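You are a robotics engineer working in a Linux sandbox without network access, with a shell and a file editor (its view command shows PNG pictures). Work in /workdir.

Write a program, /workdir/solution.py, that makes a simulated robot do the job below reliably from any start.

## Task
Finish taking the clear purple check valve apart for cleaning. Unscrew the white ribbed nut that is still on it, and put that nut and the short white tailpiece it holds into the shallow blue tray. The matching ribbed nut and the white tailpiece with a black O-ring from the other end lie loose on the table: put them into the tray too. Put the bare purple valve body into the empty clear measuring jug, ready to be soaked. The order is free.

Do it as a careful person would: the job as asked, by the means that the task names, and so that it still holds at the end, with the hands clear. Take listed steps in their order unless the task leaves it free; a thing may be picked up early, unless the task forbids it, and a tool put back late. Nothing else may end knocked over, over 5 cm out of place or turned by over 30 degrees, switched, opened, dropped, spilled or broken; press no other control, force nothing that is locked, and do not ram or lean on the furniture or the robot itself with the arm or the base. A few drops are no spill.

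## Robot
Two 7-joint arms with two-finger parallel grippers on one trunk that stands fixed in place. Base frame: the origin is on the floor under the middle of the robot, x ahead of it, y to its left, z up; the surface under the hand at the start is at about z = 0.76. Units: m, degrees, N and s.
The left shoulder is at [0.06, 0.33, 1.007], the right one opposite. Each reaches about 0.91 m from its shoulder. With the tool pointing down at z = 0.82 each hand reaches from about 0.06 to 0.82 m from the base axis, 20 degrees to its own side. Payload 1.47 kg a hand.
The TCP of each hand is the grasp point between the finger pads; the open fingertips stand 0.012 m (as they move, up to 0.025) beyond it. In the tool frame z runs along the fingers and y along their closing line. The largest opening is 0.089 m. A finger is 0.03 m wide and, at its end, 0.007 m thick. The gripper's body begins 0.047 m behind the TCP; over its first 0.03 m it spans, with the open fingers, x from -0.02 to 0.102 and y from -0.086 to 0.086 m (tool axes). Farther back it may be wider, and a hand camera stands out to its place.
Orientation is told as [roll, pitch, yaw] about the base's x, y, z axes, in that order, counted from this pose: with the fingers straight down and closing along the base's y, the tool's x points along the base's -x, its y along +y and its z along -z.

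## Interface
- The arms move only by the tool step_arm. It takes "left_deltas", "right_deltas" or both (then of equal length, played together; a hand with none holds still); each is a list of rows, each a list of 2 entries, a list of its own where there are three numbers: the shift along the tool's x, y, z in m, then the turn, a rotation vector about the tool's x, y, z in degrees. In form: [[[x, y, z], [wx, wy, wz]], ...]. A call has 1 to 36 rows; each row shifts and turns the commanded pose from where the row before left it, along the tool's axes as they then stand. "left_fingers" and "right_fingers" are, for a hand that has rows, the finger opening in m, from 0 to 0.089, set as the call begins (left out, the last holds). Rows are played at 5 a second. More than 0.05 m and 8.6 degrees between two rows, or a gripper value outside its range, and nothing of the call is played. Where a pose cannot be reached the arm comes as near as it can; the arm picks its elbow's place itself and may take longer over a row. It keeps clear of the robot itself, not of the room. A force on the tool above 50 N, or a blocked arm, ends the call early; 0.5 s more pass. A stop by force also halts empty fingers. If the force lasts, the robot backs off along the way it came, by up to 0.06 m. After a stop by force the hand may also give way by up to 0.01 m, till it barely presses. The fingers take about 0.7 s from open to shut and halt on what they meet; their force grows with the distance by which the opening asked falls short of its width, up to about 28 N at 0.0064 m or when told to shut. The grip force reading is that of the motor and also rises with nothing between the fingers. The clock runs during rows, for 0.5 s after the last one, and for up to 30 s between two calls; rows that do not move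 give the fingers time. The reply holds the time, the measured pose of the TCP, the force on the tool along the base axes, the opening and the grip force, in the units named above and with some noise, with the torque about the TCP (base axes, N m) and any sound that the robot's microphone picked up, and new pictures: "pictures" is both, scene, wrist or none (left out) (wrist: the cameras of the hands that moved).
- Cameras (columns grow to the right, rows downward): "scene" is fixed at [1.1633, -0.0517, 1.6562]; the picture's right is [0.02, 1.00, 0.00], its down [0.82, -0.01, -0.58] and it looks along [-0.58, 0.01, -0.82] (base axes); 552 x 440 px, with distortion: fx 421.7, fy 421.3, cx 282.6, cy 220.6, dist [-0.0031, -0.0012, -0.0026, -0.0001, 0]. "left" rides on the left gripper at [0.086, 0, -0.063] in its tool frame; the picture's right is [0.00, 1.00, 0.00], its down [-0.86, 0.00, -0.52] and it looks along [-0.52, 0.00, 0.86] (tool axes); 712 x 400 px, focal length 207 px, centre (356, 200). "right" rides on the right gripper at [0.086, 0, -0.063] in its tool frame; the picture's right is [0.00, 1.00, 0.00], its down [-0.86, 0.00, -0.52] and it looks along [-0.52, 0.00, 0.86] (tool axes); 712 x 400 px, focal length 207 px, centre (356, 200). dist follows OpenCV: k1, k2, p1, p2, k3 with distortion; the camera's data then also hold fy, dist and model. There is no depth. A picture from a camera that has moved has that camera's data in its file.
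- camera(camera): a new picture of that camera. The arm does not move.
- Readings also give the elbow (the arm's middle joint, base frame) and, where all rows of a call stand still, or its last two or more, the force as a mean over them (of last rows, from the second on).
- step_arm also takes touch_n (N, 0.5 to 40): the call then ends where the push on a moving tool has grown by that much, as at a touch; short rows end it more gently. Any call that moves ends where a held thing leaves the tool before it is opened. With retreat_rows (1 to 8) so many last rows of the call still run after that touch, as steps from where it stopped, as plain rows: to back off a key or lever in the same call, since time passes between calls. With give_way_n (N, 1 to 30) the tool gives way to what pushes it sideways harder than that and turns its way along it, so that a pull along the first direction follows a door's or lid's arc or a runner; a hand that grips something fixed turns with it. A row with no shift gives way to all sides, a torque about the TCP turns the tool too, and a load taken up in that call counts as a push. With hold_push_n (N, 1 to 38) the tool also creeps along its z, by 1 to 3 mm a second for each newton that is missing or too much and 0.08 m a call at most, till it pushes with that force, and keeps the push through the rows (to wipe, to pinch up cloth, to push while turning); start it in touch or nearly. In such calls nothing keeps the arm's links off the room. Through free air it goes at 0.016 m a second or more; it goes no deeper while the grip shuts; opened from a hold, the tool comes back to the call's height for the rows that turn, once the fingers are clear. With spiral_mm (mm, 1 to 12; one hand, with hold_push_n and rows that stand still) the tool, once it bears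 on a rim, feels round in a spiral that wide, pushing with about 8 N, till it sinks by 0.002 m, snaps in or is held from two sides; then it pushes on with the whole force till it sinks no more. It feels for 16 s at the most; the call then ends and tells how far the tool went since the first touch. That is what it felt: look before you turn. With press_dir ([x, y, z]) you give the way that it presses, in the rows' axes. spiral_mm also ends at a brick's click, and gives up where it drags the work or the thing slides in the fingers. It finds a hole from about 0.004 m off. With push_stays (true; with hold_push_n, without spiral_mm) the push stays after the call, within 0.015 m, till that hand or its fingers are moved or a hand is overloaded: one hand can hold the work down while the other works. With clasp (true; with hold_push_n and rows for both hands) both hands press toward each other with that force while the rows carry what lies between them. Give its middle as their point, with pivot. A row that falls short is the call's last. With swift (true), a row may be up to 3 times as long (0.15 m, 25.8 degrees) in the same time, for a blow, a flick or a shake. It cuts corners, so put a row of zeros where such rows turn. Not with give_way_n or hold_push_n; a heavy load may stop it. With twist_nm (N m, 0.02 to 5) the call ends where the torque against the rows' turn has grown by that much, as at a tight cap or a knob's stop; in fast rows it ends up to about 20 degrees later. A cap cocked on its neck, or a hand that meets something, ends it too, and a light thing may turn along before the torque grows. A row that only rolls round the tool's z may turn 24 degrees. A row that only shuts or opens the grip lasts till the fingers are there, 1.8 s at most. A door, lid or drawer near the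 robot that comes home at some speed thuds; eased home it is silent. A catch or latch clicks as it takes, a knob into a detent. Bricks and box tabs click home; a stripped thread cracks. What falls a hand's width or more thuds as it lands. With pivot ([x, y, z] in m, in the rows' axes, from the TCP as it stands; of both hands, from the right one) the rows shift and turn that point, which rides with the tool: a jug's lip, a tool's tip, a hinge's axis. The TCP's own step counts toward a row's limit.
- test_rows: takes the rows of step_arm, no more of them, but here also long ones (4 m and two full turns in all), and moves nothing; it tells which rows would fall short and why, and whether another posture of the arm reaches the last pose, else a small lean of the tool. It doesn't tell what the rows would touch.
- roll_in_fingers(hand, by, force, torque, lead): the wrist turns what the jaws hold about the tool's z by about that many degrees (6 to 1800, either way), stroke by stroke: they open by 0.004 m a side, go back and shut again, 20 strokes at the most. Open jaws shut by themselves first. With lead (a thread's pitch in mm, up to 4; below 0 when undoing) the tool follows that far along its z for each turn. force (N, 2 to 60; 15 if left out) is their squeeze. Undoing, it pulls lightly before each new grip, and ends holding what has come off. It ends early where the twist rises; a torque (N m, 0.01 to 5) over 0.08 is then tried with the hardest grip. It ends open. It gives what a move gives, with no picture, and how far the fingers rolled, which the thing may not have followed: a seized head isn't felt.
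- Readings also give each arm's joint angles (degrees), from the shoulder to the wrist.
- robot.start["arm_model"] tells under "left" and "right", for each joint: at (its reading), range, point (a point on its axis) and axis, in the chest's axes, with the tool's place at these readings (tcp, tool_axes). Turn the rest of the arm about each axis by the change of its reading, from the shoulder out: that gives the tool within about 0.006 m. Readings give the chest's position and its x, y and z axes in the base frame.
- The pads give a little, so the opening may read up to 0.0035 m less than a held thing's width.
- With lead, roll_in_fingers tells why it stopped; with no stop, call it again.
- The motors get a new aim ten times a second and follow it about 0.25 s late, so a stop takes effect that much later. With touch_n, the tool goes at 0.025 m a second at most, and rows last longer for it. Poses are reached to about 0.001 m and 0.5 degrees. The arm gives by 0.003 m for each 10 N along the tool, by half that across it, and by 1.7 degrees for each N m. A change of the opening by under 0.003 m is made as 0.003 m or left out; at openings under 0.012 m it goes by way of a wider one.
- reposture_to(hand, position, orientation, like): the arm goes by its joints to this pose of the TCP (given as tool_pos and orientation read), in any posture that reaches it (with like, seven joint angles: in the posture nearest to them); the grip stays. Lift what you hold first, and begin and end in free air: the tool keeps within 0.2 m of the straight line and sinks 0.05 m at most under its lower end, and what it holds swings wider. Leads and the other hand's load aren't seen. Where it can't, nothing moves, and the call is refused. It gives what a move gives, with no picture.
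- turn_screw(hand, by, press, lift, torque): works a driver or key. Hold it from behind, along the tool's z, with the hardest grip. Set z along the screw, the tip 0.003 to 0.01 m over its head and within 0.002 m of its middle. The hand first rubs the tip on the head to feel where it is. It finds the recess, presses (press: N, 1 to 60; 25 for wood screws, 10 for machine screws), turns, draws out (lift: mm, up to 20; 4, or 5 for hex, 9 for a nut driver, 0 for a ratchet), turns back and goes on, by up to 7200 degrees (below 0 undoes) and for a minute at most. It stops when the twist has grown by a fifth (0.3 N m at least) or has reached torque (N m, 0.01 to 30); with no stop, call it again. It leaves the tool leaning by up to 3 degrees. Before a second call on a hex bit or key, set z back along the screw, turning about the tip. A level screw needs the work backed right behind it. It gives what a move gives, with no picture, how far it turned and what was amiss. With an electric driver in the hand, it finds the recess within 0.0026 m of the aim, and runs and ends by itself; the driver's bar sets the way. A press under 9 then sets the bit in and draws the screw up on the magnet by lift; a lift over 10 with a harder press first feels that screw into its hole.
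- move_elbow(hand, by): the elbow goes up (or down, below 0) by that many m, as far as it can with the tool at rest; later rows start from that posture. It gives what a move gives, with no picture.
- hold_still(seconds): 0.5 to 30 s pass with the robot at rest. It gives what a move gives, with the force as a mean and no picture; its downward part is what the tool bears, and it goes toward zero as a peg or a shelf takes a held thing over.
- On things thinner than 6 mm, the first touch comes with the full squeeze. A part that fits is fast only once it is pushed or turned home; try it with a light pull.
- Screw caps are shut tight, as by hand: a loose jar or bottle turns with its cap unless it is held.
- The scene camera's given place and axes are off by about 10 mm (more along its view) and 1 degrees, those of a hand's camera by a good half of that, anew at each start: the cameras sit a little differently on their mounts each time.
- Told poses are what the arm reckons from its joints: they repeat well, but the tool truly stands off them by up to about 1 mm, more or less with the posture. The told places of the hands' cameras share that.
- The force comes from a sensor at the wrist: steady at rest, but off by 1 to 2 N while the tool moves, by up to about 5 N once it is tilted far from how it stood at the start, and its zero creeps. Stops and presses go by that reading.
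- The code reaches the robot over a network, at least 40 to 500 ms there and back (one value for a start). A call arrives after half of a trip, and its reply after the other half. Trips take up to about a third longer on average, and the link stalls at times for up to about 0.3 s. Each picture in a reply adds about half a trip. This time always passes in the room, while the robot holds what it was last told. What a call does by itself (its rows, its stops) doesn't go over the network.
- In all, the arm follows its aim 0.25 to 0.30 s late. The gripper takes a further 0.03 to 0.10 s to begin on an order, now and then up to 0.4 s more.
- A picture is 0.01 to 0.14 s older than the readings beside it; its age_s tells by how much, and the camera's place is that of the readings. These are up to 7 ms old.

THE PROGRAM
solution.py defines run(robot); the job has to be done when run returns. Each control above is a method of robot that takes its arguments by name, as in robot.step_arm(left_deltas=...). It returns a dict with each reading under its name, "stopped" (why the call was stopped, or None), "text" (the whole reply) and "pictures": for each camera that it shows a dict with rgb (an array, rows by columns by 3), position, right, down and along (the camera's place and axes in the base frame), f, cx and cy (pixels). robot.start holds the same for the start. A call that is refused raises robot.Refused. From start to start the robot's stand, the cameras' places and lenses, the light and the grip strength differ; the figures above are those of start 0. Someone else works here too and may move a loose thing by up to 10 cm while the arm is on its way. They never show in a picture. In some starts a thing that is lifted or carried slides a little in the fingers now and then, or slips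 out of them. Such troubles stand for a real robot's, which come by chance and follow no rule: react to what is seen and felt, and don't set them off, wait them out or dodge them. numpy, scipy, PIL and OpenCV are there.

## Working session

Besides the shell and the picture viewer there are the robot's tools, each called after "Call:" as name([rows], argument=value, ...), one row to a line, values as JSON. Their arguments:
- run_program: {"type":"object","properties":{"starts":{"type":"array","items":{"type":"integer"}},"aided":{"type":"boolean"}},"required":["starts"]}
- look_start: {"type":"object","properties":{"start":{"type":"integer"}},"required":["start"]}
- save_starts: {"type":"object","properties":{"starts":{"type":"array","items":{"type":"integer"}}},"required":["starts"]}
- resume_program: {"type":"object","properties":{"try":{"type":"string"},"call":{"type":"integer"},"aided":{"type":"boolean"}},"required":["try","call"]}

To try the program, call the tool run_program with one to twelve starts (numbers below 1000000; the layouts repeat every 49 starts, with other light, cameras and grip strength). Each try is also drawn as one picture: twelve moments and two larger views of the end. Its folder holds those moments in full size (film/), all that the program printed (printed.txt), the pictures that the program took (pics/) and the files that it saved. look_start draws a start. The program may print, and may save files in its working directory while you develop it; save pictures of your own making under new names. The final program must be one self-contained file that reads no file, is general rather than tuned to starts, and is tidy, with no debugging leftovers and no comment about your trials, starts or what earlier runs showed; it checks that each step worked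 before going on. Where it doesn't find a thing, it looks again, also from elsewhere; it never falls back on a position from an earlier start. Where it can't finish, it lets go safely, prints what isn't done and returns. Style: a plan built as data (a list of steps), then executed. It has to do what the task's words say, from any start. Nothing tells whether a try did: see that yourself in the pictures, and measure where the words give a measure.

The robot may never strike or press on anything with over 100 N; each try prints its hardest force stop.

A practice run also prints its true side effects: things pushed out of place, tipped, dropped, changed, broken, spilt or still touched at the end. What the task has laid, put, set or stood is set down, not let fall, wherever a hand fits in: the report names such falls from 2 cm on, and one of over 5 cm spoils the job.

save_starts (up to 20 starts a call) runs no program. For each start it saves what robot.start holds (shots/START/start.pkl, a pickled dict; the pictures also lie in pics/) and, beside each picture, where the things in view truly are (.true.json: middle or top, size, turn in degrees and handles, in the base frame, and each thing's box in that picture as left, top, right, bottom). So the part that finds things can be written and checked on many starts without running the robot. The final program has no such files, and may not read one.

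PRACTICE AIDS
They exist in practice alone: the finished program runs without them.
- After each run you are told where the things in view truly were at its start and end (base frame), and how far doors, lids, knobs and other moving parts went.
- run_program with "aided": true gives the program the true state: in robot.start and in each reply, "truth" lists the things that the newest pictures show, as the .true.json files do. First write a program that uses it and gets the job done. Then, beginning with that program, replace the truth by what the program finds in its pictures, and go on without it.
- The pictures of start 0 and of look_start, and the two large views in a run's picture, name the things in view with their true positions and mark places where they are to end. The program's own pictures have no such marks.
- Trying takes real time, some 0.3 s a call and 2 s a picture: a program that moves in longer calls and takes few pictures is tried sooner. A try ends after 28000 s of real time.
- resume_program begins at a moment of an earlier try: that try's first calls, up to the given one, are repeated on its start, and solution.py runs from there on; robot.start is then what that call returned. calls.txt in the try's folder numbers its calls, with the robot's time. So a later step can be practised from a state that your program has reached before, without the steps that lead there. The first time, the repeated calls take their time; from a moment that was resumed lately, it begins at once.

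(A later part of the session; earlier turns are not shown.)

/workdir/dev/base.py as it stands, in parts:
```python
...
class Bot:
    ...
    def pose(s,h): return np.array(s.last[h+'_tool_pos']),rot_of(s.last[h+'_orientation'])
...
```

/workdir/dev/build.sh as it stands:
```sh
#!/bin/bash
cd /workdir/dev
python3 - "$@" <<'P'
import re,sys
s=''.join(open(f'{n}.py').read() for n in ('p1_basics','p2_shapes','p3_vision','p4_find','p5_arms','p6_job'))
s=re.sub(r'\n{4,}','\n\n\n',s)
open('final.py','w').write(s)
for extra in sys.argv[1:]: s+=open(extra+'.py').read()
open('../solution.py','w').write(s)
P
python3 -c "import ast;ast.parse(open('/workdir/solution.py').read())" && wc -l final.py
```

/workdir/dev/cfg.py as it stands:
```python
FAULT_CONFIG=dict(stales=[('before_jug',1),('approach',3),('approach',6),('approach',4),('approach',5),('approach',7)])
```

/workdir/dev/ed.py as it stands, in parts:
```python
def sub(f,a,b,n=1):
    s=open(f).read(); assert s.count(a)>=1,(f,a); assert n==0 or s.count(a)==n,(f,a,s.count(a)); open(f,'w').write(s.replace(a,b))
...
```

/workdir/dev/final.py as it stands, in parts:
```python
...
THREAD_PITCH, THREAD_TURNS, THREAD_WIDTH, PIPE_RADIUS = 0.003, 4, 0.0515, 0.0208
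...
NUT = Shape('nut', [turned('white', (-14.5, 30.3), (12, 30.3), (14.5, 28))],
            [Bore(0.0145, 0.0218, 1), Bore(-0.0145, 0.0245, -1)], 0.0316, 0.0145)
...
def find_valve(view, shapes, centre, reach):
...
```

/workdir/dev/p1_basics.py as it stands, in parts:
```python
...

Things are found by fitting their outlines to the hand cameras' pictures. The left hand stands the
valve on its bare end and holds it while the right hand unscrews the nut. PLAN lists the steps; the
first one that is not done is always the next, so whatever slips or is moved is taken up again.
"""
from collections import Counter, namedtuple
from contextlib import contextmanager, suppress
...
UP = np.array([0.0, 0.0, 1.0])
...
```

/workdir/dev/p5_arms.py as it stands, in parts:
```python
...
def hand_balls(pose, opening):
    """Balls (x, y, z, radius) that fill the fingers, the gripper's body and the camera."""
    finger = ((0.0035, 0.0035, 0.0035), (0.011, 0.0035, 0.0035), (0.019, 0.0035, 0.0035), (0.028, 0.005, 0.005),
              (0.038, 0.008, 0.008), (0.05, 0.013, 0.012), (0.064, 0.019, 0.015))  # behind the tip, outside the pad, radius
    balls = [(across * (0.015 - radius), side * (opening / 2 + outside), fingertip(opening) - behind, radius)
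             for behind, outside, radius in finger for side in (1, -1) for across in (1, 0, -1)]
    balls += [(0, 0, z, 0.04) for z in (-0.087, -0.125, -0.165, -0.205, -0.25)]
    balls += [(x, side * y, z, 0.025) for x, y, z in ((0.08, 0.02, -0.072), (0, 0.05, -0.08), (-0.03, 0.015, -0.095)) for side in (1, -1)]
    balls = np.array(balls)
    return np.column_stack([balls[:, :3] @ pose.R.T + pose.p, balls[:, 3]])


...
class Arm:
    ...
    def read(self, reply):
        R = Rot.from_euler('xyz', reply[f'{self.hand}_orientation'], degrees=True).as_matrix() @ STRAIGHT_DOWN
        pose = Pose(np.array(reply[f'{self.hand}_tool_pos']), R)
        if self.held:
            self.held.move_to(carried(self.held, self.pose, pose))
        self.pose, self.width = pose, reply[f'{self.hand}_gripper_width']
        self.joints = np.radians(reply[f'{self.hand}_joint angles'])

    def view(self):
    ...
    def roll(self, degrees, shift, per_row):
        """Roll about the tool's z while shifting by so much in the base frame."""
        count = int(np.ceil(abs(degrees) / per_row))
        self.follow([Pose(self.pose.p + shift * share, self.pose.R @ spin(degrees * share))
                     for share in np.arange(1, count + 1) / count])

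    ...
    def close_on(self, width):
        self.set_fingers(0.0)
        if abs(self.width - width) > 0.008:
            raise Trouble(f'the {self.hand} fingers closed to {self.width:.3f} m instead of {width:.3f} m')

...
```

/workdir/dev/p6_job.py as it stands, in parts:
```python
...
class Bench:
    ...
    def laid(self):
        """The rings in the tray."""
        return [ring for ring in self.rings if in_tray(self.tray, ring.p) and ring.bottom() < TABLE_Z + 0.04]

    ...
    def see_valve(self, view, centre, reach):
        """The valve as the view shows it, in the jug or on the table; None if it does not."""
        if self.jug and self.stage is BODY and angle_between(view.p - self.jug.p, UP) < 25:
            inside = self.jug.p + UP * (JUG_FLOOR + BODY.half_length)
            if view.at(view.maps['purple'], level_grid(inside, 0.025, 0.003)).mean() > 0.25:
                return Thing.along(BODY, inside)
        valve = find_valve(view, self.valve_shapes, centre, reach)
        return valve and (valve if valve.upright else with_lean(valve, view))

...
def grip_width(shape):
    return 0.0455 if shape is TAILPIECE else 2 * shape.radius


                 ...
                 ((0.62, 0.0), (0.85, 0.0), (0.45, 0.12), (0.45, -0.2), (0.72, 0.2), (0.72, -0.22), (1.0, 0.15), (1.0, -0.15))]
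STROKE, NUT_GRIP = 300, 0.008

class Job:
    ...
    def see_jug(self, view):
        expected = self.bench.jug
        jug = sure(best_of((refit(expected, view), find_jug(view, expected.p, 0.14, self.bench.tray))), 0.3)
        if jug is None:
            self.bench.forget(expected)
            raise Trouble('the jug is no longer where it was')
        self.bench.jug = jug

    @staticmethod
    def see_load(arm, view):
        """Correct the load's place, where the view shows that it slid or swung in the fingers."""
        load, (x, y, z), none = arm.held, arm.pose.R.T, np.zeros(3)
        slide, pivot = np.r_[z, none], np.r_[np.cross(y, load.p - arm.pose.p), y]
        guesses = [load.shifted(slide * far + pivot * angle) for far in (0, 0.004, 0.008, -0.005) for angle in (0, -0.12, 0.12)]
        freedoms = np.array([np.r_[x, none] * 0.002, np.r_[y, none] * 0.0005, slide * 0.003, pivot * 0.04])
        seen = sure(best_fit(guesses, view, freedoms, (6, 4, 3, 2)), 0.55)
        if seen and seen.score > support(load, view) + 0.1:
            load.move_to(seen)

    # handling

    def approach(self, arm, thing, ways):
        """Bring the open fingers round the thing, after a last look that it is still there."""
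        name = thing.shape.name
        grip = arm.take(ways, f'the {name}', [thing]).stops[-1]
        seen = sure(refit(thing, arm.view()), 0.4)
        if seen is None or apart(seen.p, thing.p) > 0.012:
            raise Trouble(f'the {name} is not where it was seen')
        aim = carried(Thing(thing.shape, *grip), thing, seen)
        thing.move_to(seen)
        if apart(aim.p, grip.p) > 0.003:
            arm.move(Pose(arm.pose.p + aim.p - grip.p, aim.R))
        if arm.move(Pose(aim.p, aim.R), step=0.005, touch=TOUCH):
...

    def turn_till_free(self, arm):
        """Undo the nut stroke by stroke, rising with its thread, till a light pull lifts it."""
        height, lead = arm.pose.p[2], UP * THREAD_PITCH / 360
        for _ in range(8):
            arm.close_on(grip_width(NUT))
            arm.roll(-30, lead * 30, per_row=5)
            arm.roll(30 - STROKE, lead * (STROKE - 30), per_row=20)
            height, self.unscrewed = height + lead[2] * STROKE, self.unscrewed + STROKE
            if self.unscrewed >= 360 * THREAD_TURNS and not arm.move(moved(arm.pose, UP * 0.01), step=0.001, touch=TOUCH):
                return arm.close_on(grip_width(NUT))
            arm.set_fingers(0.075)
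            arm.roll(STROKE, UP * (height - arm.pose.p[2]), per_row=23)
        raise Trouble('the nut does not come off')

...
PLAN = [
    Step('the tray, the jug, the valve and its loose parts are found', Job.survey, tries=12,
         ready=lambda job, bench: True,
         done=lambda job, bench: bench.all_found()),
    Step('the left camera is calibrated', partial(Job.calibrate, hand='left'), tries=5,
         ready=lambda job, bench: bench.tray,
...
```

```bash
cd /workdir/dev; cat ed.py; python3 - <<'E'
from ed import *
sub('p5_arms.py',"""        self.joints = np.radians(reply[f'{self.hand}_joint angles'])
""","""        self.joints, self.twist = np.radians(reply[f'{self.hand}_joint angles']), abs(reply[f'{self.hand}_ft_torque'][2])
""")
sub('p6_job.py','''    def turn_till_free(self, arm):
        """Undo the nut stroke by stroke, rising with its thread, till a light pull lifts it."""
        height, lead = arm.pose.p[2], UP * THREAD_PITCH / 360
        for _ in range(8):
            arm.close_on(grip_width(NUT))
            arm.roll(-30, lead * 30, per_row=5)
            arm.roll(30 - STROKE, lead * (STROKE - 30), per_row=20)
            height, self.unscrewed = height + lead[2] * STROKE, self.unscrewed + STROKE
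''','''    @staticmethod
    def stroke(arm):
        """Turn the nut, rising with its thread; slowly till it has run freely for a while, since pads slide on a tight nut."""
        remaining, free = STROKE, 0
        while remaining:
            degrees, per_row = (30, 5) if free < 2 else (remaining, 20)
            arm.roll(-degrees, UP * THREAD_PITCH * degrees / 360, per_row)
            remaining, free = remaining - degrees, free + 1 if arm.twist < FREE_TWIST else 0

    def turn_till_free(self, arm):
        """Undo the nut stroke by stroke till a light pull lifts it."""
        height = arm.pose.p[2]
        for _ in range(8):
            arm.close_on(grip_width(NUT))
            self.stroke(arm)
            height, self.unscrewed = height + THREAD_PITCH * STROKE / 360, self.unscrewed + STROKE
''')
sub('p6_job.py',"STROKE, NUT_GRIP = 300, 0.008","STROKE, NUT_GRIP, FREE_TWIST = 300, 0.008, 0.25")
sub('p6_job.py',"""        valve = find_valve(view, self.valve_shapes, centre, reach)
""","""        stowed = Counter(ring.shape for ring in self.laid())
        shapes = [shape for shape in self.valve_shapes if all(stowed[ring] < 2 for ring in shape.seats)]
        valve = find_valve(view, shapes or self.valve_shapes, centre, reach)
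""")
sub('p5_arms.py',"""    balls += [(x, side * y, z, 0.025) for x, y, z in ((0.08, 0.02, -0.072), (0, 0.05, -0.08), (-0.03, 0.015, -0.095)) for side in (1, -1)]
""","""    balls += [(x, side * y, z, 0.025) for side in (1, -1)
              for x, y, z in ((0.08, 0.02, -0.072), (0, 0.05, -0.08), (-0.03, 0.015, -0.095))]
""")
sub('p1_basics.py','''Things are found by fitting their outlines to the hand cameras' pictures. The left hand stands the
valve on its bare end and holds it while the right hand unscrews the nut. PLAN lists the steps; the
first one that is not done is always the next, so whatever slips or is moved is taken up again.
''','''Things are found by fitting their outlines to the hand cameras' pictures. The left hand stands the
valve on its bare end and holds it while the right hand unscrews the nut. PLAN lists the steps, each
with a test of whether it is done; the tests are made anew after every step, so whatever slips or is
moved is taken up again.
''')
E
echo "FAULT_CONFIG=dict(choices=[4,5,6])" > cfg.py; ./build.sh footer cfg faults; sed -n '/    def look(self/,/def inspect_tray/p' p6_job.py
```

```text
def sub(f,a,b,n=1):
    s=open(f).read(); assert s.count(a)>=1,(f,a); assert n==0 or s.count(a)==n,(f,a,s.count(a)); open(f,'w').write(s.replace(a,b))
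def between(f,a,b,new):
    s=open(f).read(); assert s.count(a)==1,(f,a,s.count(a)); i=s.index(a); j=s.index(b,i); open(f,'w').write(s[:i]+new+s[j:])
1549 final.py
    def look(self, arm, target, distance, offs=(35, 0, -35, 70, -70), tilt=31):
        """A view from above; where the arm cannot get over the target, from nearer its shoulder or from higher."""
        arm.other.park()
        azimuth, ways = arm.azimuth(target), []
        for off, nearer, higher in product(offs, (0, 0.04, 0.08, 0.14, 0.2), (0, 0.05, 0.12)):
            R = tool_axes(azimuth - off * arm.side, tilt)
            p = target - level(azimuth) * nearer - R @ (CAMERA_AXIS * (distance + higher) + CAMERA_PLACE)
            ways.append(Way(abs(off - offs[0]) / 100 + 15 * nearer + 20 * higher, [Pose(p, R)], FULL_OPENING))
        arm.take([way._replace(opening=arm.width) for way in ways] if arm.held else ways, 'a viewpoint')
        view = arm.view()
        if arm.held:
            view.open = view.beside([arm.held])
        self.bench.bare = np.maximum(self.bench.bare, view.at(view.maps['table'] * view.open, self.bench.grid))
        return view

    def survey(self):
        """Look from one place after another till nothing is missing."""
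        bench = self.bench
        for arm in (self.left, self.right):
            if not bench.lost and not bench.all_found():
                bench.see_all(arm.view(), SEARCH_PLACES[0], 0.36)
        for place in ([at_height(bench.lost.p, TABLE_Z)] if bench.lost else []) + SEARCH_PLACES:
            with suppress(Trouble):
                if not bench.all_found():
                    bench.see_all(self.look(self.arm_for(place, self.right), place, OVERVIEW), place, 0.28)
                if bench.tray and not bench.rings_found() and apart(place, bench.tray.p) < 0.25:
                    self.inspect_tray(self.right)
        if not bench.all_found():
            raise Trouble('something is not to be seen anywhere')

    def calibrate(self, hand):
        """Find how the hand's camera truly sits, from several views of the tray."""
        arm, tray = getattr(self, hand), self.bench.tray
        views = [self.look(arm, tray.p, distance, (off, off * 0.8), tilt)
                 for off, tilt, distance in ((-100, 15, 0.26), (-30, 35, 0.26), (35, 31, 0.17), (100, 15, 0.26))]
        seen = find_tray(views[1])
        if seen:
            mount, seen = calibrate(views, seen)
        if not sure(seen, 0.7):
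            self.bench.forget(tray)
            raise Trouble('the views of the tray do not agree')
        arm.mount, arm.tint, arm.calibrated = mount, np.median([table_tint(view.rgb) for view in views], axis=0), True
        self.bench.set_tray(seen)

    def inspect_tray(self, arm):
```

Call:
run_program(starts=[69,71,72,73,74,75,76,77], aided=true)

```text
start 69: the program ran to its end; ended at 441 s after 220 calls; force stops 0; side effects: none; picture: runs/042_start69/film.png
truly, at the start (base frame, m): clear check valve middle [0.674, 0.05, 0.791], turned -24.0 degrees; outlet tailpiece middle [0.641, -0.023, 0.791], turned 156.0 degrees; blue parts tray middle [0.59, -0.15, 0.77], turned -90.0 degrees; inlet tailpiece middle [0.5, 0.05, 0.776], turned -90.0 degrees; parts tray top [0.59, -0.15, 0.764], turned -90.0 degrees; inlet union nut middle [0.47, -0.05, 0.774], turned -90.0 degrees; measuring jug middle [0.915, 0.0, 0.832], turned 0.0 degrees; inlet o-ring middle [0.5, 0.05, 0.791], turned -90.0 degrees
truly, at the end (base frame, m): clear check valve middle [0.896, 0.002, 0.827], turned 49.0 degrees; outlet tailpiece middle [0.62, -0.115, 0.78], turned 75.0 degrees; blue parts tray middle [0.623, -0.174, 0.77], turned -60.0 degrees; inlet tailpiece middle [0.622, -0.245, 0.78], turned -73.0 degrees; parts tray top [0.623, -0.174, 0.764], turned -60.0 degrees; inlet union nut middle [0.659, -0.193, 0.778], turned 51.0 degrees; measuring jug middle [0.912, 0.002, 0.832], turned 1.0 degrees
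truly, parts that move: desk sign back leaf turns from -20 (shut) to 0 (open) degrees: 0 at the start, 0 to 0 on the way, 0 at the end; white ball valve handle turns from 90 (shut) to 0 (open) degrees: 0 at the start, 0 to 0 on the way, 0 at the end; valve flap turns from 0 (shut) to 50 (open) degrees: -0 at the start, -0 to -0 on the way, -0 at the end
FAULT drop nut [ 0.56 -0.11  0.85]
Trouble on the way to "the nut is unscrewed and laid in the tray": the nut slipped out of the fingers
Done.

start 71: the program ran to its end; ended at 318 s after 162 calls; force stops 0; side effects: none; picture: runs/042_start71/film.png
truly, at the start (base frame, m): clear check valve middle [0.624, 0.05, 0.791], turned -24.0 degrees; outlet tailpiece middle [0.591, -0.023, 0.791], turned 156.0 degrees; blue parts tray middle [0.54, -0.15, 0.77], turned -90.0 degrees; inlet tailpiece middle [0.45, 0.05, 0.776], turned -90.0 degrees; parts tray top [0.54, -0.15, 0.764], turned -90.0 degrees; inlet union nut middle [0.42, -0.05, 0.774], turned -90.0 degrees; measuring jug middle [0.865, 0.0, 0.832], turned 0.0 degrees; inlet o-ring middle [0.45, 0.05, 0.791], turned -90.0 degrees; outlet union nut middle [0.599, -0.006, 0.791], turned -24.0 degrees
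truly, at the end (base frame, m): clear check valve middle [0.853, -0.003, 0.827], turned 41.0 degrees; outlet tailpiece middle [0.57, -0.097, 0.78], turned 51.0 degrees; blue parts tray middle [0.54, -0.15, 0.77], turned -90.0 degrees; inlet tailpiece middle [0.507, -0.207, 0.78], turned -86.0 degrees; parts tray top [0.54, -0.15, 0.764], turned -90.0 degrees; inlet union nut middle [0.562, -0.181, 0.778], turned -101.0 degrees; measuring jug middle [0.865, -0.001, 0.832], turned 0.0 degrees; inlet o-ring middle [0.507, -0.207, 0.795], turned -86.0 degrees; grey tailpiece middle [0.56, -0.59, 0.82], turned 90.0 degrees; grey union nut middle [0.56, -0.59, 0.801], turned -90.0 degrees; grey pipe union middle [0.56, -0.59, 0.782], turned -90.0 degrees
truly, parts that move: desk sign back leaf turns from -20 (shut) to 0 (open) degrees: 0 at the start, 0 to 0 on the way, 0 at the end; valve flap turns from 0 (shut) to 50 (open) degrees: -0 at the start, -0 to -0 on the way, -0 at the end
FAULT drop valve body [ 0.85 -0.    0.99]
Trouble on the way to "the bare body is in the jug": the valve body slipped out of the fingers
Done.

start 72: the program ran to its end; ended at 413 s after 196 calls; force stops 0; side effects: none; picture: runs/042_start72/film.png
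truly, at the start (base frame, m): clear check valve middle [0.624, 0.15, 0.791], turned -24.0 degrees; outlet tailpiece middle [0.591, 0.077, 0.791], turned 156.0 degrees; blue parts tray middle [0.54, -0.05, 0.77], turned -90.0 degrees; inlet tailpiece middle [0.45, 0.15, 0.776], turned -90.0 degrees; parts tray top [0.54, -0.05, 0.764], turned -90.0 degrees; inlet union nut middle [0.42, 0.05, 0.774], turned -90.0 degrees; measuring jug middle [0.865, 0.1, 0.832], turned 0.0 degrees; inlet o-ring middle [0.45, 0.15, 0.791], turned -90.0 degrees
truly, at the end (base frame, m): clear check valve middle [0.848, 0.1, 0.827], turned -165.0 degrees; outlet tailpiece middle [0.568, 0.004, 0.78], turned 102.0 degrees; blue parts tray middle [0.54, -0.05, 0.77], turned -90.0 degrees; inlet tailpiece middle [0.508, -0.107, 0.78], turned -90.0 degrees; parts tray top [0.54, -0.05, 0.764], turned -90.0 degrees; inlet union nut middle [0.563, -0.082, 0.778], turned -115.0 degrees; measuring jug middle [0.865, 0.1, 0.832], turned 0.0 degrees; grey tailpiece middle [0.56, -0.49, 0.82], turned 90.0 degrees; grey union nut middle [0.56, -0.49, 0.801], turned -90.0 degrees; grey pipe union middle [0.56, -0.49, 0.782], turned -90.0 degrees
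truly, parts that move: desk sign back leaf turns from -20 (shut) to 0 (open) degrees: 0 at the start, 0 to 0 on the way, 0 at the end; valve flap turns from 0 (shut) to 50 (open) degrees: -0 at the start, -0 to 47.5 on the way, 46.9 at the end
FAULT drop valve body [0.75 0.13 0.99]
Trouble on the way to "the bare body is in the jug": the valve body slipped out of the fingers
Trouble on the way to "the bare body is in the jug": the valve body does not go into the jug
Done.

start 73: the program ran to its end; ended at 323 s after 180 calls; force stops 0; side effects: none; picture: runs/042_start73/film.png
truly, at the start (base frame, m): clear check valve middle [0.624, 0.1, 0.791], turned -24.0 degrees; outlet tailpiece middle [0.591, 0.027, 0.791], turned 156.0 degrees; blue parts tray middle [0.54, -0.1, 0.77], turned -90.0 degrees; inlet tailpiece middle [0.45, 0.1, 0.776], turned -90.0 degrees; parts tray top [0.54, -0.1, 0.764], turned -90.0 degrees; inlet union nut middle [0.42, 0.0, 0.774], turned -90.0 degrees; measuring jug middle [0.865, 0.05, 0.832], turned 0.0 degrees; inlet o-ring middle [0.45, 0.1, 0.791], turned -90.0 degrees
truly, at the end (base frame, m): clear check valve middle [0.851, 0.048, 0.827], turned 51.0 degrees; outlet tailpiece middle [0.567, -0.048, 0.78], turned 110.0 degrees; blue parts tray middle [0.54, -0.1, 0.77], turned -90.0 degrees; inlet tailpiece middle [0.507, -0.157, 0.78], turned -92.0 degrees; parts tray top [0.54, -0.1, 0.764], turned -90.0 degrees; inlet union nut middle [0.562, -0.131, 0.778], turned -116.0 degrees; measuring jug middle [0.865, 0.05, 0.832], turned 0.0 degrees; grey tailpiece middle [0.56, -0.54, 0.82], turned 90.0 degrees; grey union nut middle [0.56, -0.54, 0.801], turned -90.0 degrees; grey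 pipe union middle [0.56, -0.54, 0.782], turned -90.0 degrees; inlet o-ring middle [0.507, -0.157, 0.795], turned -92.0 degrees
truly, parts that move: desk sign back leaf turns from -20 (shut) to 0 (open) degrees: 0 at the start, 0 to 0 on the way, 0 at the end; valve flap turns from 0 (shut) to 50 (open) degrees: -0 at the start, -0 to -0 on the way, -0 at the end
FAULT drop tailpiece [ 0.55 -0.01  0.87]
Trouble on the way to "the tailpiece is lifted off and laid in the tray": the tailpiece slipped out of the fingers
Trouble on the way to "every tailpiece that is off the valve lies in the tray": the right arm has no clear way to the tailpiece
Trouble on the way to "every tailpiece that is off the valve lies in the tray": the right arm has no clear way to the tailpiece
Trouble on the way to "every tailpiece that is off the valve lies in the tray": the right arm has no clear way to the tailpiece
Done.

start 74: the program ran to its end; ended at 369 s after 178 calls; force stops 0; side effects: none; picture: runs/042_start74/film.png
truly, at the start (base frame, m): clear check valve middle [0.624, 0.05, 0.791], turned -24.0 degrees; outlet tailpiece middle [0.591, -0.023, 0.791], turned 156.0 degrees; blue parts tray middle [0.54, -0.15, 0.77], turned -90.0 degrees; inlet tailpiece middle [0.45, 0.05, 0.776], turned -90.0 degrees; parts tray top [0.54, -0.15, 0.764], turned -90.0 degrees; inlet union nut middle [0.42, -0.05, 0.774], turned -90.0 degrees; measuring jug middle [0.865, 0.0, 0.832], turned 0.0 degrees; inlet o-ring middle [0.45, 0.05, 0.791], turned -90.0 degrees; outlet union nut middle [0.599, -0.006, 0.791], turned -24.0 degrees
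truly, at the end (base frame, m): clear check valve middle [0.854, -0.003, 0.827], turned 48.0 degrees; outlet tailpiece middle [0.569, -0.096, 0.78], turned 110.0 degrees; blue parts tray middle [0.541, -0.15, 0.77], turned -90.0 degrees; inlet tailpiece middle [0.508, -0.206, 0.78], turned -89.0 degrees; parts tray top [0.541, -0.15, 0.764], turned -90.0 degrees; inlet union nut middle [0.565, -0.183, 0.778], turned -97.0 degrees; measuring jug middle [0.865, 0.0, 0.832], turned 0.0 degrees; inlet o-ring middle [0.508, -0.206, 0.795], turned -89.0 degrees; grey tailpiece middle [0.56, -0.59, 0.82], turned 90.0 degrees; grey union nut middle [0.56, -0.59, 0.801], turned -90.0 degrees; grey pipe union middle [0.56, -0.59, 0.782], turned -90.0 degrees
truly, parts that move: desk sign back leaf turns from -20 (shut) to 0 (open) degrees: 0 at the start, 0 to 0 on the way, 0 at the end; valve flap turns from 0 (shut) to 50 (open) degrees: -0 at the start, -0 to -0 on the way, -0 at the end
FAULT drop nut [ 0.52 -0.11  0.85]
Trouble on the way to "the nut is unscrewed and laid in the tray": the nut slipped out of the fingers
Done.

start 75: the program ran to its end; ended at 412 s after 180 calls; force stops 0; side effects: none; picture: runs/042_start75/film.png
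truly, at the start (base frame, m): clear check valve middle [0.624, 0.15, 0.791], turned -24.0 degrees; outlet tailpiece middle [0.591, 0.077, 0.791], turned 156.0 degrees; blue parts tray middle [0.54, -0.05, 0.77], turned -90.0 degrees; inlet tailpiece middle [0.45, 0.15, 0.776], turned -90.0 degrees; parts tray top [0.54, -0.05, 0.764], turned -90.0 degrees; inlet union nut middle [0.42, 0.05, 0.774], turned -90.0 degrees; measuring jug middle [0.865, 0.1, 0.832], turned 0.0 degrees; inlet o-ring middle [0.45, 0.15, 0.791], turned -90.0 degrees
truly, at the end (base frame, m): clear check valve middle [0.844, 0.1, 0.827], turned 55.0 degrees; outlet tailpiece middle [0.569, 0.004, 0.78], turned 140.0 degrees; blue parts tray middle [0.54, -0.05, 0.77], turned -90.0 degrees; inlet tailpiece middle [0.507, -0.108, 0.78], turned -90.0 degrees; parts tray top [0.54, -0.05, 0.764], turned -90.0 degrees; inlet union nut middle [0.562, -0.082, 0.778], turned -115.0 degrees; measuring jug middle [0.865, 0.1, 0.832], turned 0.0 degrees; grey tailpiece middle [0.56, -0.49, 0.82], turned 90.0 degrees; grey union nut middle [0.56, -0.49, 0.801], turned -90.0 degrees; grey pipe union middle [0.56, -0.49, 0.782], turned -90.0 degrees
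truly, parts that move: desk sign back leaf turns from -20 (shut) to 0 (open) degrees: 0 at the start, 0 to 0 on the way, 0 at the end; valve flap turns from 0 (shut) to 50 (open) degrees: -0 at the start, -0 to -0 on the way, -0 at the end
FAULT drop tailpiece [0.53 0.08 0.92]
Trouble on the way to "the tailpiece is lifted off and laid in the tray": the tailpiece slipped out of the fingers
Trouble on the way to "what is in the tray lies flat and leaves room for the rest": the fingers met something on the way to the nut
Done.

start 76: the program ran to its end; ended at 320 s after 174 calls; force stops 0; side effects: none; picture: runs/042_start76/film.png
truly, at the start (base frame, m): clear check valve middle [0.624, 0.1, 0.791], turned -24.0 degrees; outlet tailpiece middle [0.591, 0.027, 0.791], turned 156.0 degrees; blue parts tray middle [0.54, -0.1, 0.77], turned -90.0 degrees; inlet tailpiece middle [0.45, 0.1, 0.776], turned -90.0 degrees; parts tray top [0.54, -0.1, 0.764], turned -90.0 degrees; inlet union nut middle [0.42, 0.0, 0.774], turned -90.0 degrees; measuring jug middle [0.865, 0.05, 0.832], turned 0.0 degrees; inlet o-ring middle [0.45, 0.1, 0.791], turned -90.0 degrees
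truly, at the end (base frame, m): clear check valve middle [0.852, 0.05, 0.827], turned 50.0 degrees; outlet tailpiece middle [0.562, -0.04, 0.78], turned 111.0 degrees; blue parts tray middle [0.536, -0.094, 0.77], turned -88.0 degrees; inlet tailpiece middle [0.505, -0.153, 0.78], turned -90.0 degrees; parts tray top [0.536, -0.094, 0.764], turned -88.0 degrees; inlet union nut middle [0.559, -0.126, 0.778], turned -114.0 degrees; measuring jug middle [0.865, 0.05, 0.832], turned 0.0 degrees; grey tailpiece middle [0.56, -0.54, 0.82], turned 90.0 degrees; grey union nut middle [0.56, -0.54, 0.801], turned -90.0 degrees; grey pipe union middle [0.56, -0.54, 0.782], turned -90.0 degrees; inlet o-ring middle [0.505, -0.153, 0.795], turned -90.0 degrees
truly, parts that move: desk sign back leaf turns from -20 (shut) to 0 (open) degrees: 0 at the start, 0 to 0 on the way, 0 at the end; valve flap turns from 0 (shut) to 50 (open) degrees: -0 at the start, -0 to -0 on the way, -0 at the end
FAULT drop tailpiece [0.54 0.02 0.9 ]
Trouble on the way to "the tailpiece is lifted off and laid in the tray": the tailpiece slipped out of the fingers
Done.

start 77: the program ran to its end; ended at 369 s after 194 calls; force stops 0; side effects: none; picture: runs/042_start77/film.png
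truly, at the start (base frame, m): clear check valve middle [0.624, 0.05, 0.791], turned -24.0 degrees; outlet tailpiece middle [0.591, -0.023, 0.791], turned 156.0 degrees; blue parts tray middle [0.54, -0.15, 0.77], turned -90.0 degrees; inlet tailpiece middle [0.45, 0.05, 0.776], turned -90.0 degrees; parts tray top [0.54, -0.15, 0.764], turned -90.0 degrees; inlet union nut middle [0.42, -0.05, 0.774], turned -90.0 degrees; measuring jug middle [0.865, 0.0, 0.832], turned 0.0 degrees; inlet o-ring middle [0.45, 0.05, 0.791], turned -90.0 degrees
truly, at the end (base frame, m): clear check valve middle [0.85, -0.002, 0.827], turned 175.0 degrees; outlet tailpiece middle [0.568, -0.099, 0.78], turned 51.0 degrees; blue parts tray middle [0.54, -0.15, 0.77], turned -90.0 degrees; inlet tailpiece middle [0.507, -0.209, 0.78], turned -90.0 degrees; parts tray top [0.54, -0.15, 0.764], turned -90.0 degrees; inlet union nut middle [0.562, -0.183, 0.778], turned -101.0 degrees; measuring jug middle [0.865, 0.0, 0.832], turned 0.0 degrees; inlet o-ring middle [0.507, -0.209, 0.795], turned -90.0 degrees; grey tailpiece middle [0.56, -0.59, 0.82], turned 90.0 degrees; grey union nut middle [0.56, -0.59, 0.801], turned -90.0 degrees; grey pipe union middle [0.56, -0.59, 0.782], turned -90.0 degrees
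truly, parts that move: desk sign back leaf turns from -20 (shut) to 0 (open) degrees: 0 at the start, 0 to 0 on the way, 0 at the end; valve flap turns from 0 (shut) to 50 (open) degrees: -0 at the start, -0 to 47.6 on the way, 47.6 at the end
FAULT drop valve body [0.5  0.06 0.87]
Trouble on the way to "the bare body is in the jug": the valve body slipped out of the fingers
Done.
```

```bash
cd /workdir/runs/042_start69; awk '/FAULT/{f=NR} {a[NR]=$0} END{for(i=f-3;i<f+150;i++)print a[i]}' log.txt | grep -v "^        \(tail\|signs\|jug\|valve\)" | cut -c1-170
```

```text
   #112 t228.7 r n5 [0.4989 0.0594 0.9608] h-168 t0 F [0.2 0.0 -1.2] T [-0.01 0.03 -0.01] w 0.0616 [2 33 53 87 -27 74 -134]  
   #113 t230.4 r n3 [0.5291 -0.0260 0.9607] h-168 t0 F [0.5 0.4 -1.0] T [-0.07 0.08 -0.01] w 0.0616 [-12 27 55 95 -23 70 -144]  
   #114 t232.0 r n4 [0.5602 -0.1089 0.8585] h172 t0 F [0.2 0.5 -1.0] T [-0.07 0.04 -0.01] w 0.0616 [-17 29 46 107 -25 55 -131]  
FAULT drop nut [0.560 -0.109 0.851] tilt 0 s=0.00 ERR [-50.8 72.1 72.5] (0)
   #115 t233.2 r n1 [0.5605 -0.1091 0.8590] h172 t0 F [0.6 0.2 -0.5] T [-0.04 0.10 0.00] w 0.0732 [-17 29 46 107 -25 55 -131]  
   #116 t234.8 r n1 [0.5604 -0.1091 0.8590] h172 t0 F [0.6 0.1 -0.5] T [-0.01 0.09 -0.01] w 0.0 [-17 29 46 107 -25 55 -131]  
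   #117 t235.8 r n1 [0.5604 -0.1091 0.8590] h172 t0 F [0.6 0.1 -0.5] T [-0.02 0.09 -0.01] w 0.0 [-17 29 46 107 -25 55 -131]  
TROUBLE Trouble('the nut slipped out of the fingers')
   #118 t236.8 l n1 [0.4996 0.1188 0.8239] h-90 t90 F [-0.7 -0.1 -0.3] T [-0.03 -0.02 0.11] w 0.0883 [-68 81 65 126 27 40 -132]  
   #119 t238.2 l n3 [0.4995 0.1736 0.8238] h-90 t90 F [-0.2 -0.8 0.0] T [0.00 -0.03 0.04] w 0.0883 [-73 78 63 124 24 48 -130]  
STEP the tray, the jug, the valve and its loose parts are found t=238.2 cpu=9
   #120 t241.6 l n12 [0.2993 0.3998 1.0993] h-60 t0 F [0.0 0.1 0.1] T [-0.01 -0.01 0.01] w 0.0883 [-146 54 153 130 -22 99 -46]  
   take its parking place cost 0.00 room 328.0
   #121 reposture left [-19 -44 2 131 1 92 -78] None
   #122 t249.7 r n15 [0.5395 -0.1434 1.0218] h59 t31 F [0.2 0.6 -0.5] T [-0.06 0.01 -0.02] w 0.0888 [-35 -11 46 124 42 49 -70]  
   take a viewpoint cost 0.00 room 173.9
      moved clear check valve [0.5, 0.058, 0.824] -> [0.5, 0.062, 0.823] 0
      moved outlet union nut [0.5, 0.058, 0.885] -> [0.565, -0.108, 0.786] 16
   #123 pic 24 right
   see_all 
        tray [0.589 -0.150 0.760] tilt 0 s=0.84 ERR [-0.8 -0.3 -0.0] (0)
        nut [0.611 -0.181 0.778] tilt 0 s=1.00 ERR [-0.3 -0.4 0.5] (0)
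   #124 t253.9 r n4 [0.5658 -0.1837 0.8827] h54 t31 F [0.2 0.7 -0.3] T [-0.08 0.02 -0.03] w 0.0888 [-32 9 46 132 39 22 -76]  
   take a viewpoint cost 0.00 room 71.9
   #125 pic 25 right
      refit tray [0.589 -0.150 0.760] tilt 0 s=0.79 ERR [-0.5 -0.4 -0.0] (0) by [0.3 -0.2 0.0]
      refit tailpiece [0.556 -0.208 0.780] tilt 0 s=0.99 ERR [-0.7 -0.1 -0.0] (0) by [-0.1 0.1 0.0]
      refit nut [0.611 -0.181 0.778] tilt 0 s=1.00 ERR [-0.1 -0.4 0.5] (0) by [-0.1 0.1 0.0]
   see_rings 
        tray [0.589 -0.150 0.760] tilt 0 s=0.79 ERR [-0.5 -0.4 -0.0] (0)
        nut [0.611 -0.181 0.778] tilt 0 s=1.00 ERR [-0.1 -0.4 0.5] (0)
        nut [0.564 -0.108 0.786] tilt 18 s=0.99 ERR [-1.4 0.1 -0.5] (16)
STEP what is in the tray lies flat and leaves room for the rest t=253.9 cpu=12
   #126 t256.5 r n2 [0.5423 -0.1424 0.8862] h59 t31 F [0.6 0.3 -1.0] T [-0.01 0.05 0.00] w 0.0888 [-30 7 49 134 41 23 -77]  
   take a viewpoint cost 0.00 room 74.4
   #127 pic 26 right
      refit tailpiece [0.556 -0.208 0.780] tilt 0 s=0.89 ERR [-0.7 -0.2 -0.0] (0) by [0.0 -0.1 0.0]
      refit nut [0.611 -0.182 0.778] tilt 0 s=0.79 ERR [-0.1 -0.5 0.5] (0) by [-0.0 -0.1 0.0]
   see_rings 
        tray [0.589 -0.150 0.760] tilt 0 s=0.79 ERR [-0.5 -0.4 -0.0] (0)
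        nut [0.611 -0.182 0.778] tilt 0 s=0.79 ERR [-0.1 -0.5 0.5] (0)
        nut [0.567 -0.109 0.778] tilt 0 s=0.95 ERR [1.7 -0.6 -7.5] (16)
   look_for_ring nut [0.567 -0.109 0.778] tilt 0 s=0.95 ERR [1.7 -0.6 -7.5] (16)
   #128 t261.1 r n9 [0.5639 -0.1081 0.8545] h-6 t15 F [0.0 0.2 -0.6] T [-0.04 -0.02 -0.01] w 0.0888 [11 17 15 120 -22 32 49]  
   take the nut cost 2.02 room 2.9
   #129 pic 27 right
      refit nut [0.560 -0.108 0.778] tilt 0 s=0.80 ERR [-4.7 0.5 -7.5] (16) by [-6.4 1.1 0.0]
   #130 t262.6 r n1 [0.5578 -0.1068 0.8546] h-6 t15 F [0.1 0.7 -0.6] T [-0.11 0.00 -0.03] w 0.0888 [12 16 15 121 -22 33 50]  
   #131 t266.0 r n13 [0.5575 -0.1060 0.7940] h-6 t15 F [0.1 0.6 -0.4] T [-0.10 -0.01 -0.03] w 0.0888 [14 23 11 122 -29 25 55]  
   #132 t271.8 r n1 [0.5584 -0.1059 0.7965] h-6 t15 F [-0.9 0.6 4.4] T [-0.01 -0.01 -0.06] w 0.0645 [14 23 11 122 -29 25 55]  
   #133 t273.6 r n5 [0.5578 -0.1062 0.8442] h-6 t15 F [0.3 0.5 -1.4] T [-0.04 0.03 -0.01] w 0.0648 [13 17 14 121 -23 31 50]  
   #134 t274.9 r n1 [0.5653 -0.1307 0.8429] h-14 t15 F [0.0 0.8 -2.0] T [-0.08 0.01 -0.04] w 0.0648 [12 17 11 122 -23 31 55]  
   take a place in the tray cost 0.73 room 4.9
      moved blue parts tray [0.59, -0.15, 0.77] -> [0.589, -0.182, 0.793] 16
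      moved inlet tailpiece [0.557, -0.208, 0.78] -> [0.543, -0.237, 0.786] 16
      moved inlet union nut [0.611, -0.181, 0.778] -> [0.596, -0.227, 0.79] 16
      moved outlet union nut [0.565, -0.108, 0.786] -> [0.574, -0.134, 0.831] 14
   #135 pic 28 right
   see_load nut [0.573 -0.134 0.831] tilt 15 s=0.95 ERR [-0.7 0.0 0.4] (14) sup 0.95
      refit tray [0.600 -0.155 0.760] tilt 0 s=0.39 ERR [10.7 26.8 -0.0] (16) by [10.3 -4.8 0.0]
   #136 t278.1 r n9 [0.5653 -0.1832 0.8821] h54 t31 F [0.1 0.7 -0.9] T [-0.07 -0.01 -0.04] w 0.0629 [-40 11 54 133 35 20 -73]  
   take a viewpoint cost 0.00 room 61.8
      moved blue parts tray [0.589, -0.182, 0.793] -> [0.621, -0.172, 0.77] 0
      moved inlet tailpiece [0.543, -0.237, 0.786] -> [0.621, -0.242, 0.78] 0
      moved inlet union nut [0.596, -0.227, 0.79] -> [0.662, -0.206, 0.778] 0
      moved outlet union nut [0.574, -0.134, 0.831] -> [0.574, -0.171, 0.87] 8
   #137 pic 29 right
      refit tray [0.597 -0.165 0.760] tilt 0 s=0.09 ERR [-24.3 7.4 -0.0] (0) by [7.3 -14.2 0.0]
   #138 t280.6 r n1 [0.5946 -0.2028 0.8817] h51 t31 F [0.0 0.9 -1.1] T [-0.09 -0.03 -0.05] w 0.0629 [-37 15 48 128 28 20 -67]  
   take a viewpoint cost 0.00 room 62.0
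      moved outlet union nut [0.574, -0.171, 0.87] -> [0.603, -0.192, 0.87] 7
   #139 pic 30 right
      refit tray [0.621 -0.172 0.760] tilt 0 s=0.92 ERR [-0.2 -0.2 0.0] (0) by [0.2 -0.1 0.0]
      refit nut [0.661 -0.206 0.778] tilt 0 s=0.95 ERR [-1.0 -0.4 0.5] (0) by [5.9 -18.2 0.0]
   see_rings 
        tray [0.621 -0.172 0.760] tilt 0 s=0.92 ERR [-0.2 -0.3 0.0] (0)
        nut [0.603 -0.195 0.873] tilt 1 s=0.95 ERR [-0.2 -2.9 2.9] (7)
        nut [0.661 -0.206 0.778] tilt 0 s=0.95 ERR [-1.0 -0.4 0.5] (0)
   #140 t283.4 r n4 [0.6121 -0.1321 0.8823] h80 t30 F [0.6 0.6 -0.9] T [-0.06 0.07 0.02] w 0.0629 [-29 29 46 111 12 38 -78]  
   #141 t285.4 r n2 [0.6123 -0.1330 0.8348] h81 t30 F [0.2 0.8 -0.7] T [-0.10 0.03 -0.01] w 0.0629 [-27 34 44 112 10 33 -79]  
   take a place in the tray cost 5.83 room 3.2
      moved outlet union nut [0.603, -0.192, 0.87] -> [0.614, -0.12, 0.822] 7
   #142 pic 31 right
   see_load nut [0.613 -0.120 0.822] tilt 2 s=0.91 ERR [-0.9 0.2 0.0] (7) sup 0.91
      refit tray [0.621 -0.172 0.760] tilt 0 s=0.77 ERR [-0.0 0.1 0.0] (0) by [0.2 0.4 0.0]
   #143 t287.2 r n2 [0.6124 -0.1335 0.8380] h71 t31 F [0.2 0.5 -1.1] T [-0.04 0.01 -0.01] w 0.0629 [-27 31 44 117 14 24 -73]  
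   take a place in the tray cost 5.76 room 5.0
   #144 t289.2 r n6 [0.6117 -0.1335 0.8109] h71 t32 F [0.4 0.6 -1.0] T [-0.06 0.04 0.01] w 0.0629 [-27 35 43 118 13 21 -75]  
   #145 t291.9 r n12 [0.6121 -0.1338 0.7938] h71 t32 F [0.7 0.7 0.0] T [-0.08 0.09 0.02] w 0.0629 [-26 37 42 117 13 19 -75] STOP 
   #146 t293.1 r n1 [0.6121 -0.1338 0.7938] h71 t32 F [0.6 0.8 -0.4] T [-0.08 0.06 0.02] w 0.0683 [-26 37 42 117 13 19 -75]  
   #147 t294.5 r n3 [0.6114 -0.1335 0.8484] h71 t32 F [0.6 0.7 -0.6] T [-0.06 0.07 0.01] w 0.0683 [-29 30 46 117 15 26 -73]  
   #148 t296.0 r n3 [0.5947 -0.2037 0.8817] h51 t31 F [0.3 0.8 -0.3] T [-0.11 0.04 -0.04] w 0.0888 [-39 16 50 129 28 20 -68]  
   take a viewpoint cost 0.00 room 62.8
      moved outlet union nut [0.614, -0.12, 0.822] -> [0.617, -0.12, 0.778] 0
   #149 pic 32 right
      refit tray [0.621 -0.172 0.760] tilt 0 s=0.75 ERR [-0.3 -0.4 0.0] (0) by [-0.3 -0.5 0.0]
      refit tailpiece [0.620 -0.242 0.780] tilt 0 s=0.93 ERR [-0.5 -0.3 0.0] (0) by [-1.0 -3.3 0.0]
      refit nut [0.616 -0.120 0.778] tilt 0 s=1.00 ERR [-0.7 0.5 0.5] (0) by [1.3 1.5 0.0]
      refit nut [0.662 -0.206 0.778] tilt 0 s=0.93 ERR [-0.5 -0.5 0.5] (0) by [0.7 -0.0 0.0]
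      refit tailpiece [0.593 -0.174 0.787] tilt 83 s=0.00 ERR [-28.2 67.9 7.0] (0) by [0.0 0.0 0.0]
   see_rings 
        tray [0.621 -0.172 0.760] tilt 0 s=0.75 ERR [-0.3 -0.4 0.0] (0)
        nut [0.616 -0.120 0.778] tilt 0 s=1.00 ERR [-0.7 0.5 0.5] (0)
        nut [0.662 -0.206 0.778] tilt 0 s=0.93 ERR [-0.5 -0.5 0.5] (0)
STEP what is in the tray lies flat and leaves room for the rest t=296.0 cpu=15
   #150 t297.9 r n2 [0.5945 -0.1532 0.8803] h56 t31 F [0.2 1.0 -0.9] T [-0.09 -0.02 -0.05] w 0.0888 [-32 18 48 126 22 20 -63]  
   take a viewpoint cost 0.00 room 70.9
   #151 pic 33 right
      refit tailpiece [0.620 -0.242 0.780] tilt 0 s=0.80 ERR [-0.7 -0.4 0.0] (0) by [-0.1 -0.1 0.0]
      refit nut [0.661 -0.207 0.778] tilt 0 s=0.73 ERR [-0.5 -0.5 0.5] (0) by [-0.0 -0.0 0.0]
   see_rings 
        tray [0.621 -0.172 0.760] tilt 0 s=0.75 ERR [-0.3 -0.4 0.0] (0)
        nut [0.616 -0.119 0.778] tilt 0 s=1.00 ERR [-0.5 0.5 0.5] (0)
        nut [0.661 -0.206 0.778] tilt 0 s=0.73 ERR [-0.5 -0.5 0.5] (0)
   look_for_ring nut [0.616 -0.119 0.778] tilt 0 s=1.00 ERR [-0.5 0.5 0.5] (0)
   #152 t301.0 r n4 [0.6154 -0.1235 0.8569] h81 t30 F [0.6 1.3 -0.8] T [-0.11 0.07 0.02] w 0.0888 [-27 33 45 110 9 35 -77]  
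   take the nut cost 4.05 room 1.2
   #153 pic 34 right
      refit nut [0.616 -0.120 0.778] tilt 0 s=1.00 ERR [-0.6 0.2 0.5] (0) by [-0.0 -0.3 0.0]
   #154 t304.9 r n13 [0.6159 -0.1253 0.7959] h81 t30 F [0.4 0.6 -0.6] T [-0.05 0.04 0.01] w 0.0888 [-25 40 42 111 7 28 -79]  
   #155 t306.8 r n1 [0.6157 -0.1253 0.7959] h81 t30 F [0.3 0.6 -0.5] T [-0.05 0.02 0.00] w 0.0632 [-25 40 42 111 7 28 -79]  
   #156 t308.6 r n5 [0.6150 -0.1254 0.8455] h81 t30 F [0.5 0.5 -0.9] T [-0.05 0.07 0.02] w 0.0632 [-27 34 45 111 9 33 -78]  
   #157 t310.1 r n3 [0.5904 -0.1723 0.8429] h62 t30 F [0.4 0.6 -0.9] T [-0.06 0.05 0.00] w 0.0632 [-35 24 48 126 19 19 -71]  
   take a place in the tray cost 0.61 room 4.8
      moved outlet union nut [0.617, -0.12, 0.778] -> [0.593, -0.168, 0.826] 0
   #158 pic 35 right
   see_load nut [0.593 -0.167 0.826] tilt 0 s=1.00 ERR [0.2 0.7 -0.5] (0) sup 0.96
      refit tray [0.621 -0.172 0.760] tilt 0 s=0.83 ERR [-0.0 -0.1 0.0] (0) by [0.3 0.3 0.0]
   #159 t311.8 r n1 [0.5904 -0.1734 0.8430] h62 t30 F [0.3 0.9 -1.2] T [-0.07 0.02 -0.02] w 0.0632 [-34 24 48 126 19 20 -71]  
   take a place in the tray cost 0.55 room 4.8
   #160 t313.8 r n6 [0.5898 -0.1716 0.8153] h62 t30 F [0.3 1.0 -1.1] T [-0.09 0.01 -0.03] w 0.0632 [-32 28 45 127 17 16 -71]  
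   #161 t316.7 r n11 [0.5910 -0.1730 0.7957] h62 t30 F [0.2 0.8 -0.2] T [-0.10 0.01 -0.03] w 0.0632 [-31 31 44 126 16 13 -72] STOP 
   #162 t317.9 r n1 [0.5910 -0.1730 0.7957] h62 t30 F [0.2 1.0 -0.7] T [-0.10 0.01 -0.03] w 0.0691 [-31 31 44 126 16 13 -72]  
   #163 t319.3 r n3 [0.5901 -0.1734 0.8511] h62 t30 F [0.4 0.7 -0.7] T [-0.06 0.04 -0.01] w 0.0691 [-36 23 49 126 19 21 -71]  
   #164 t320.6 r n2 [0.5954 -0.2040 0.8811] h51 t31 F [0.3 0.9 -0.3] T [-0.11 0.03 -0.04] w 0.0888 [-40 16 51 128 26 20 -67]  
   take a viewpoint cost 0.00 room 69.0
      moved outlet union nut [0.593, -0.168, 0.826] -> [0.594, -0.169, 0.778] 0
   #165 pic 36 right
      refit tray [0.622 -0.174 0.760] tilt 0 s=0.78 ERR [-0.9 -0.6 0.0] (0) by [1.1 -1.5 0.0]
      refit tailpiece [0.621 -0.243 0.780] tilt 0 s=0.93 ERR [-0.6 -0.1 0.0] (0) by [-0.3 0.6 0.0]
      refit nut [0.594 -0.169 0.778] tilt 0 s=1.00 ERR [-0.3 -0.2 0.5] (0) by [-1.0 0.4 0.0]
      refit nut [0.664 -0.208 0.778] tilt 0 s=0.94 ERR [-0.1 0.3 0.5] (0) by [1.1 0.0 0.0]
   see_rings 
```

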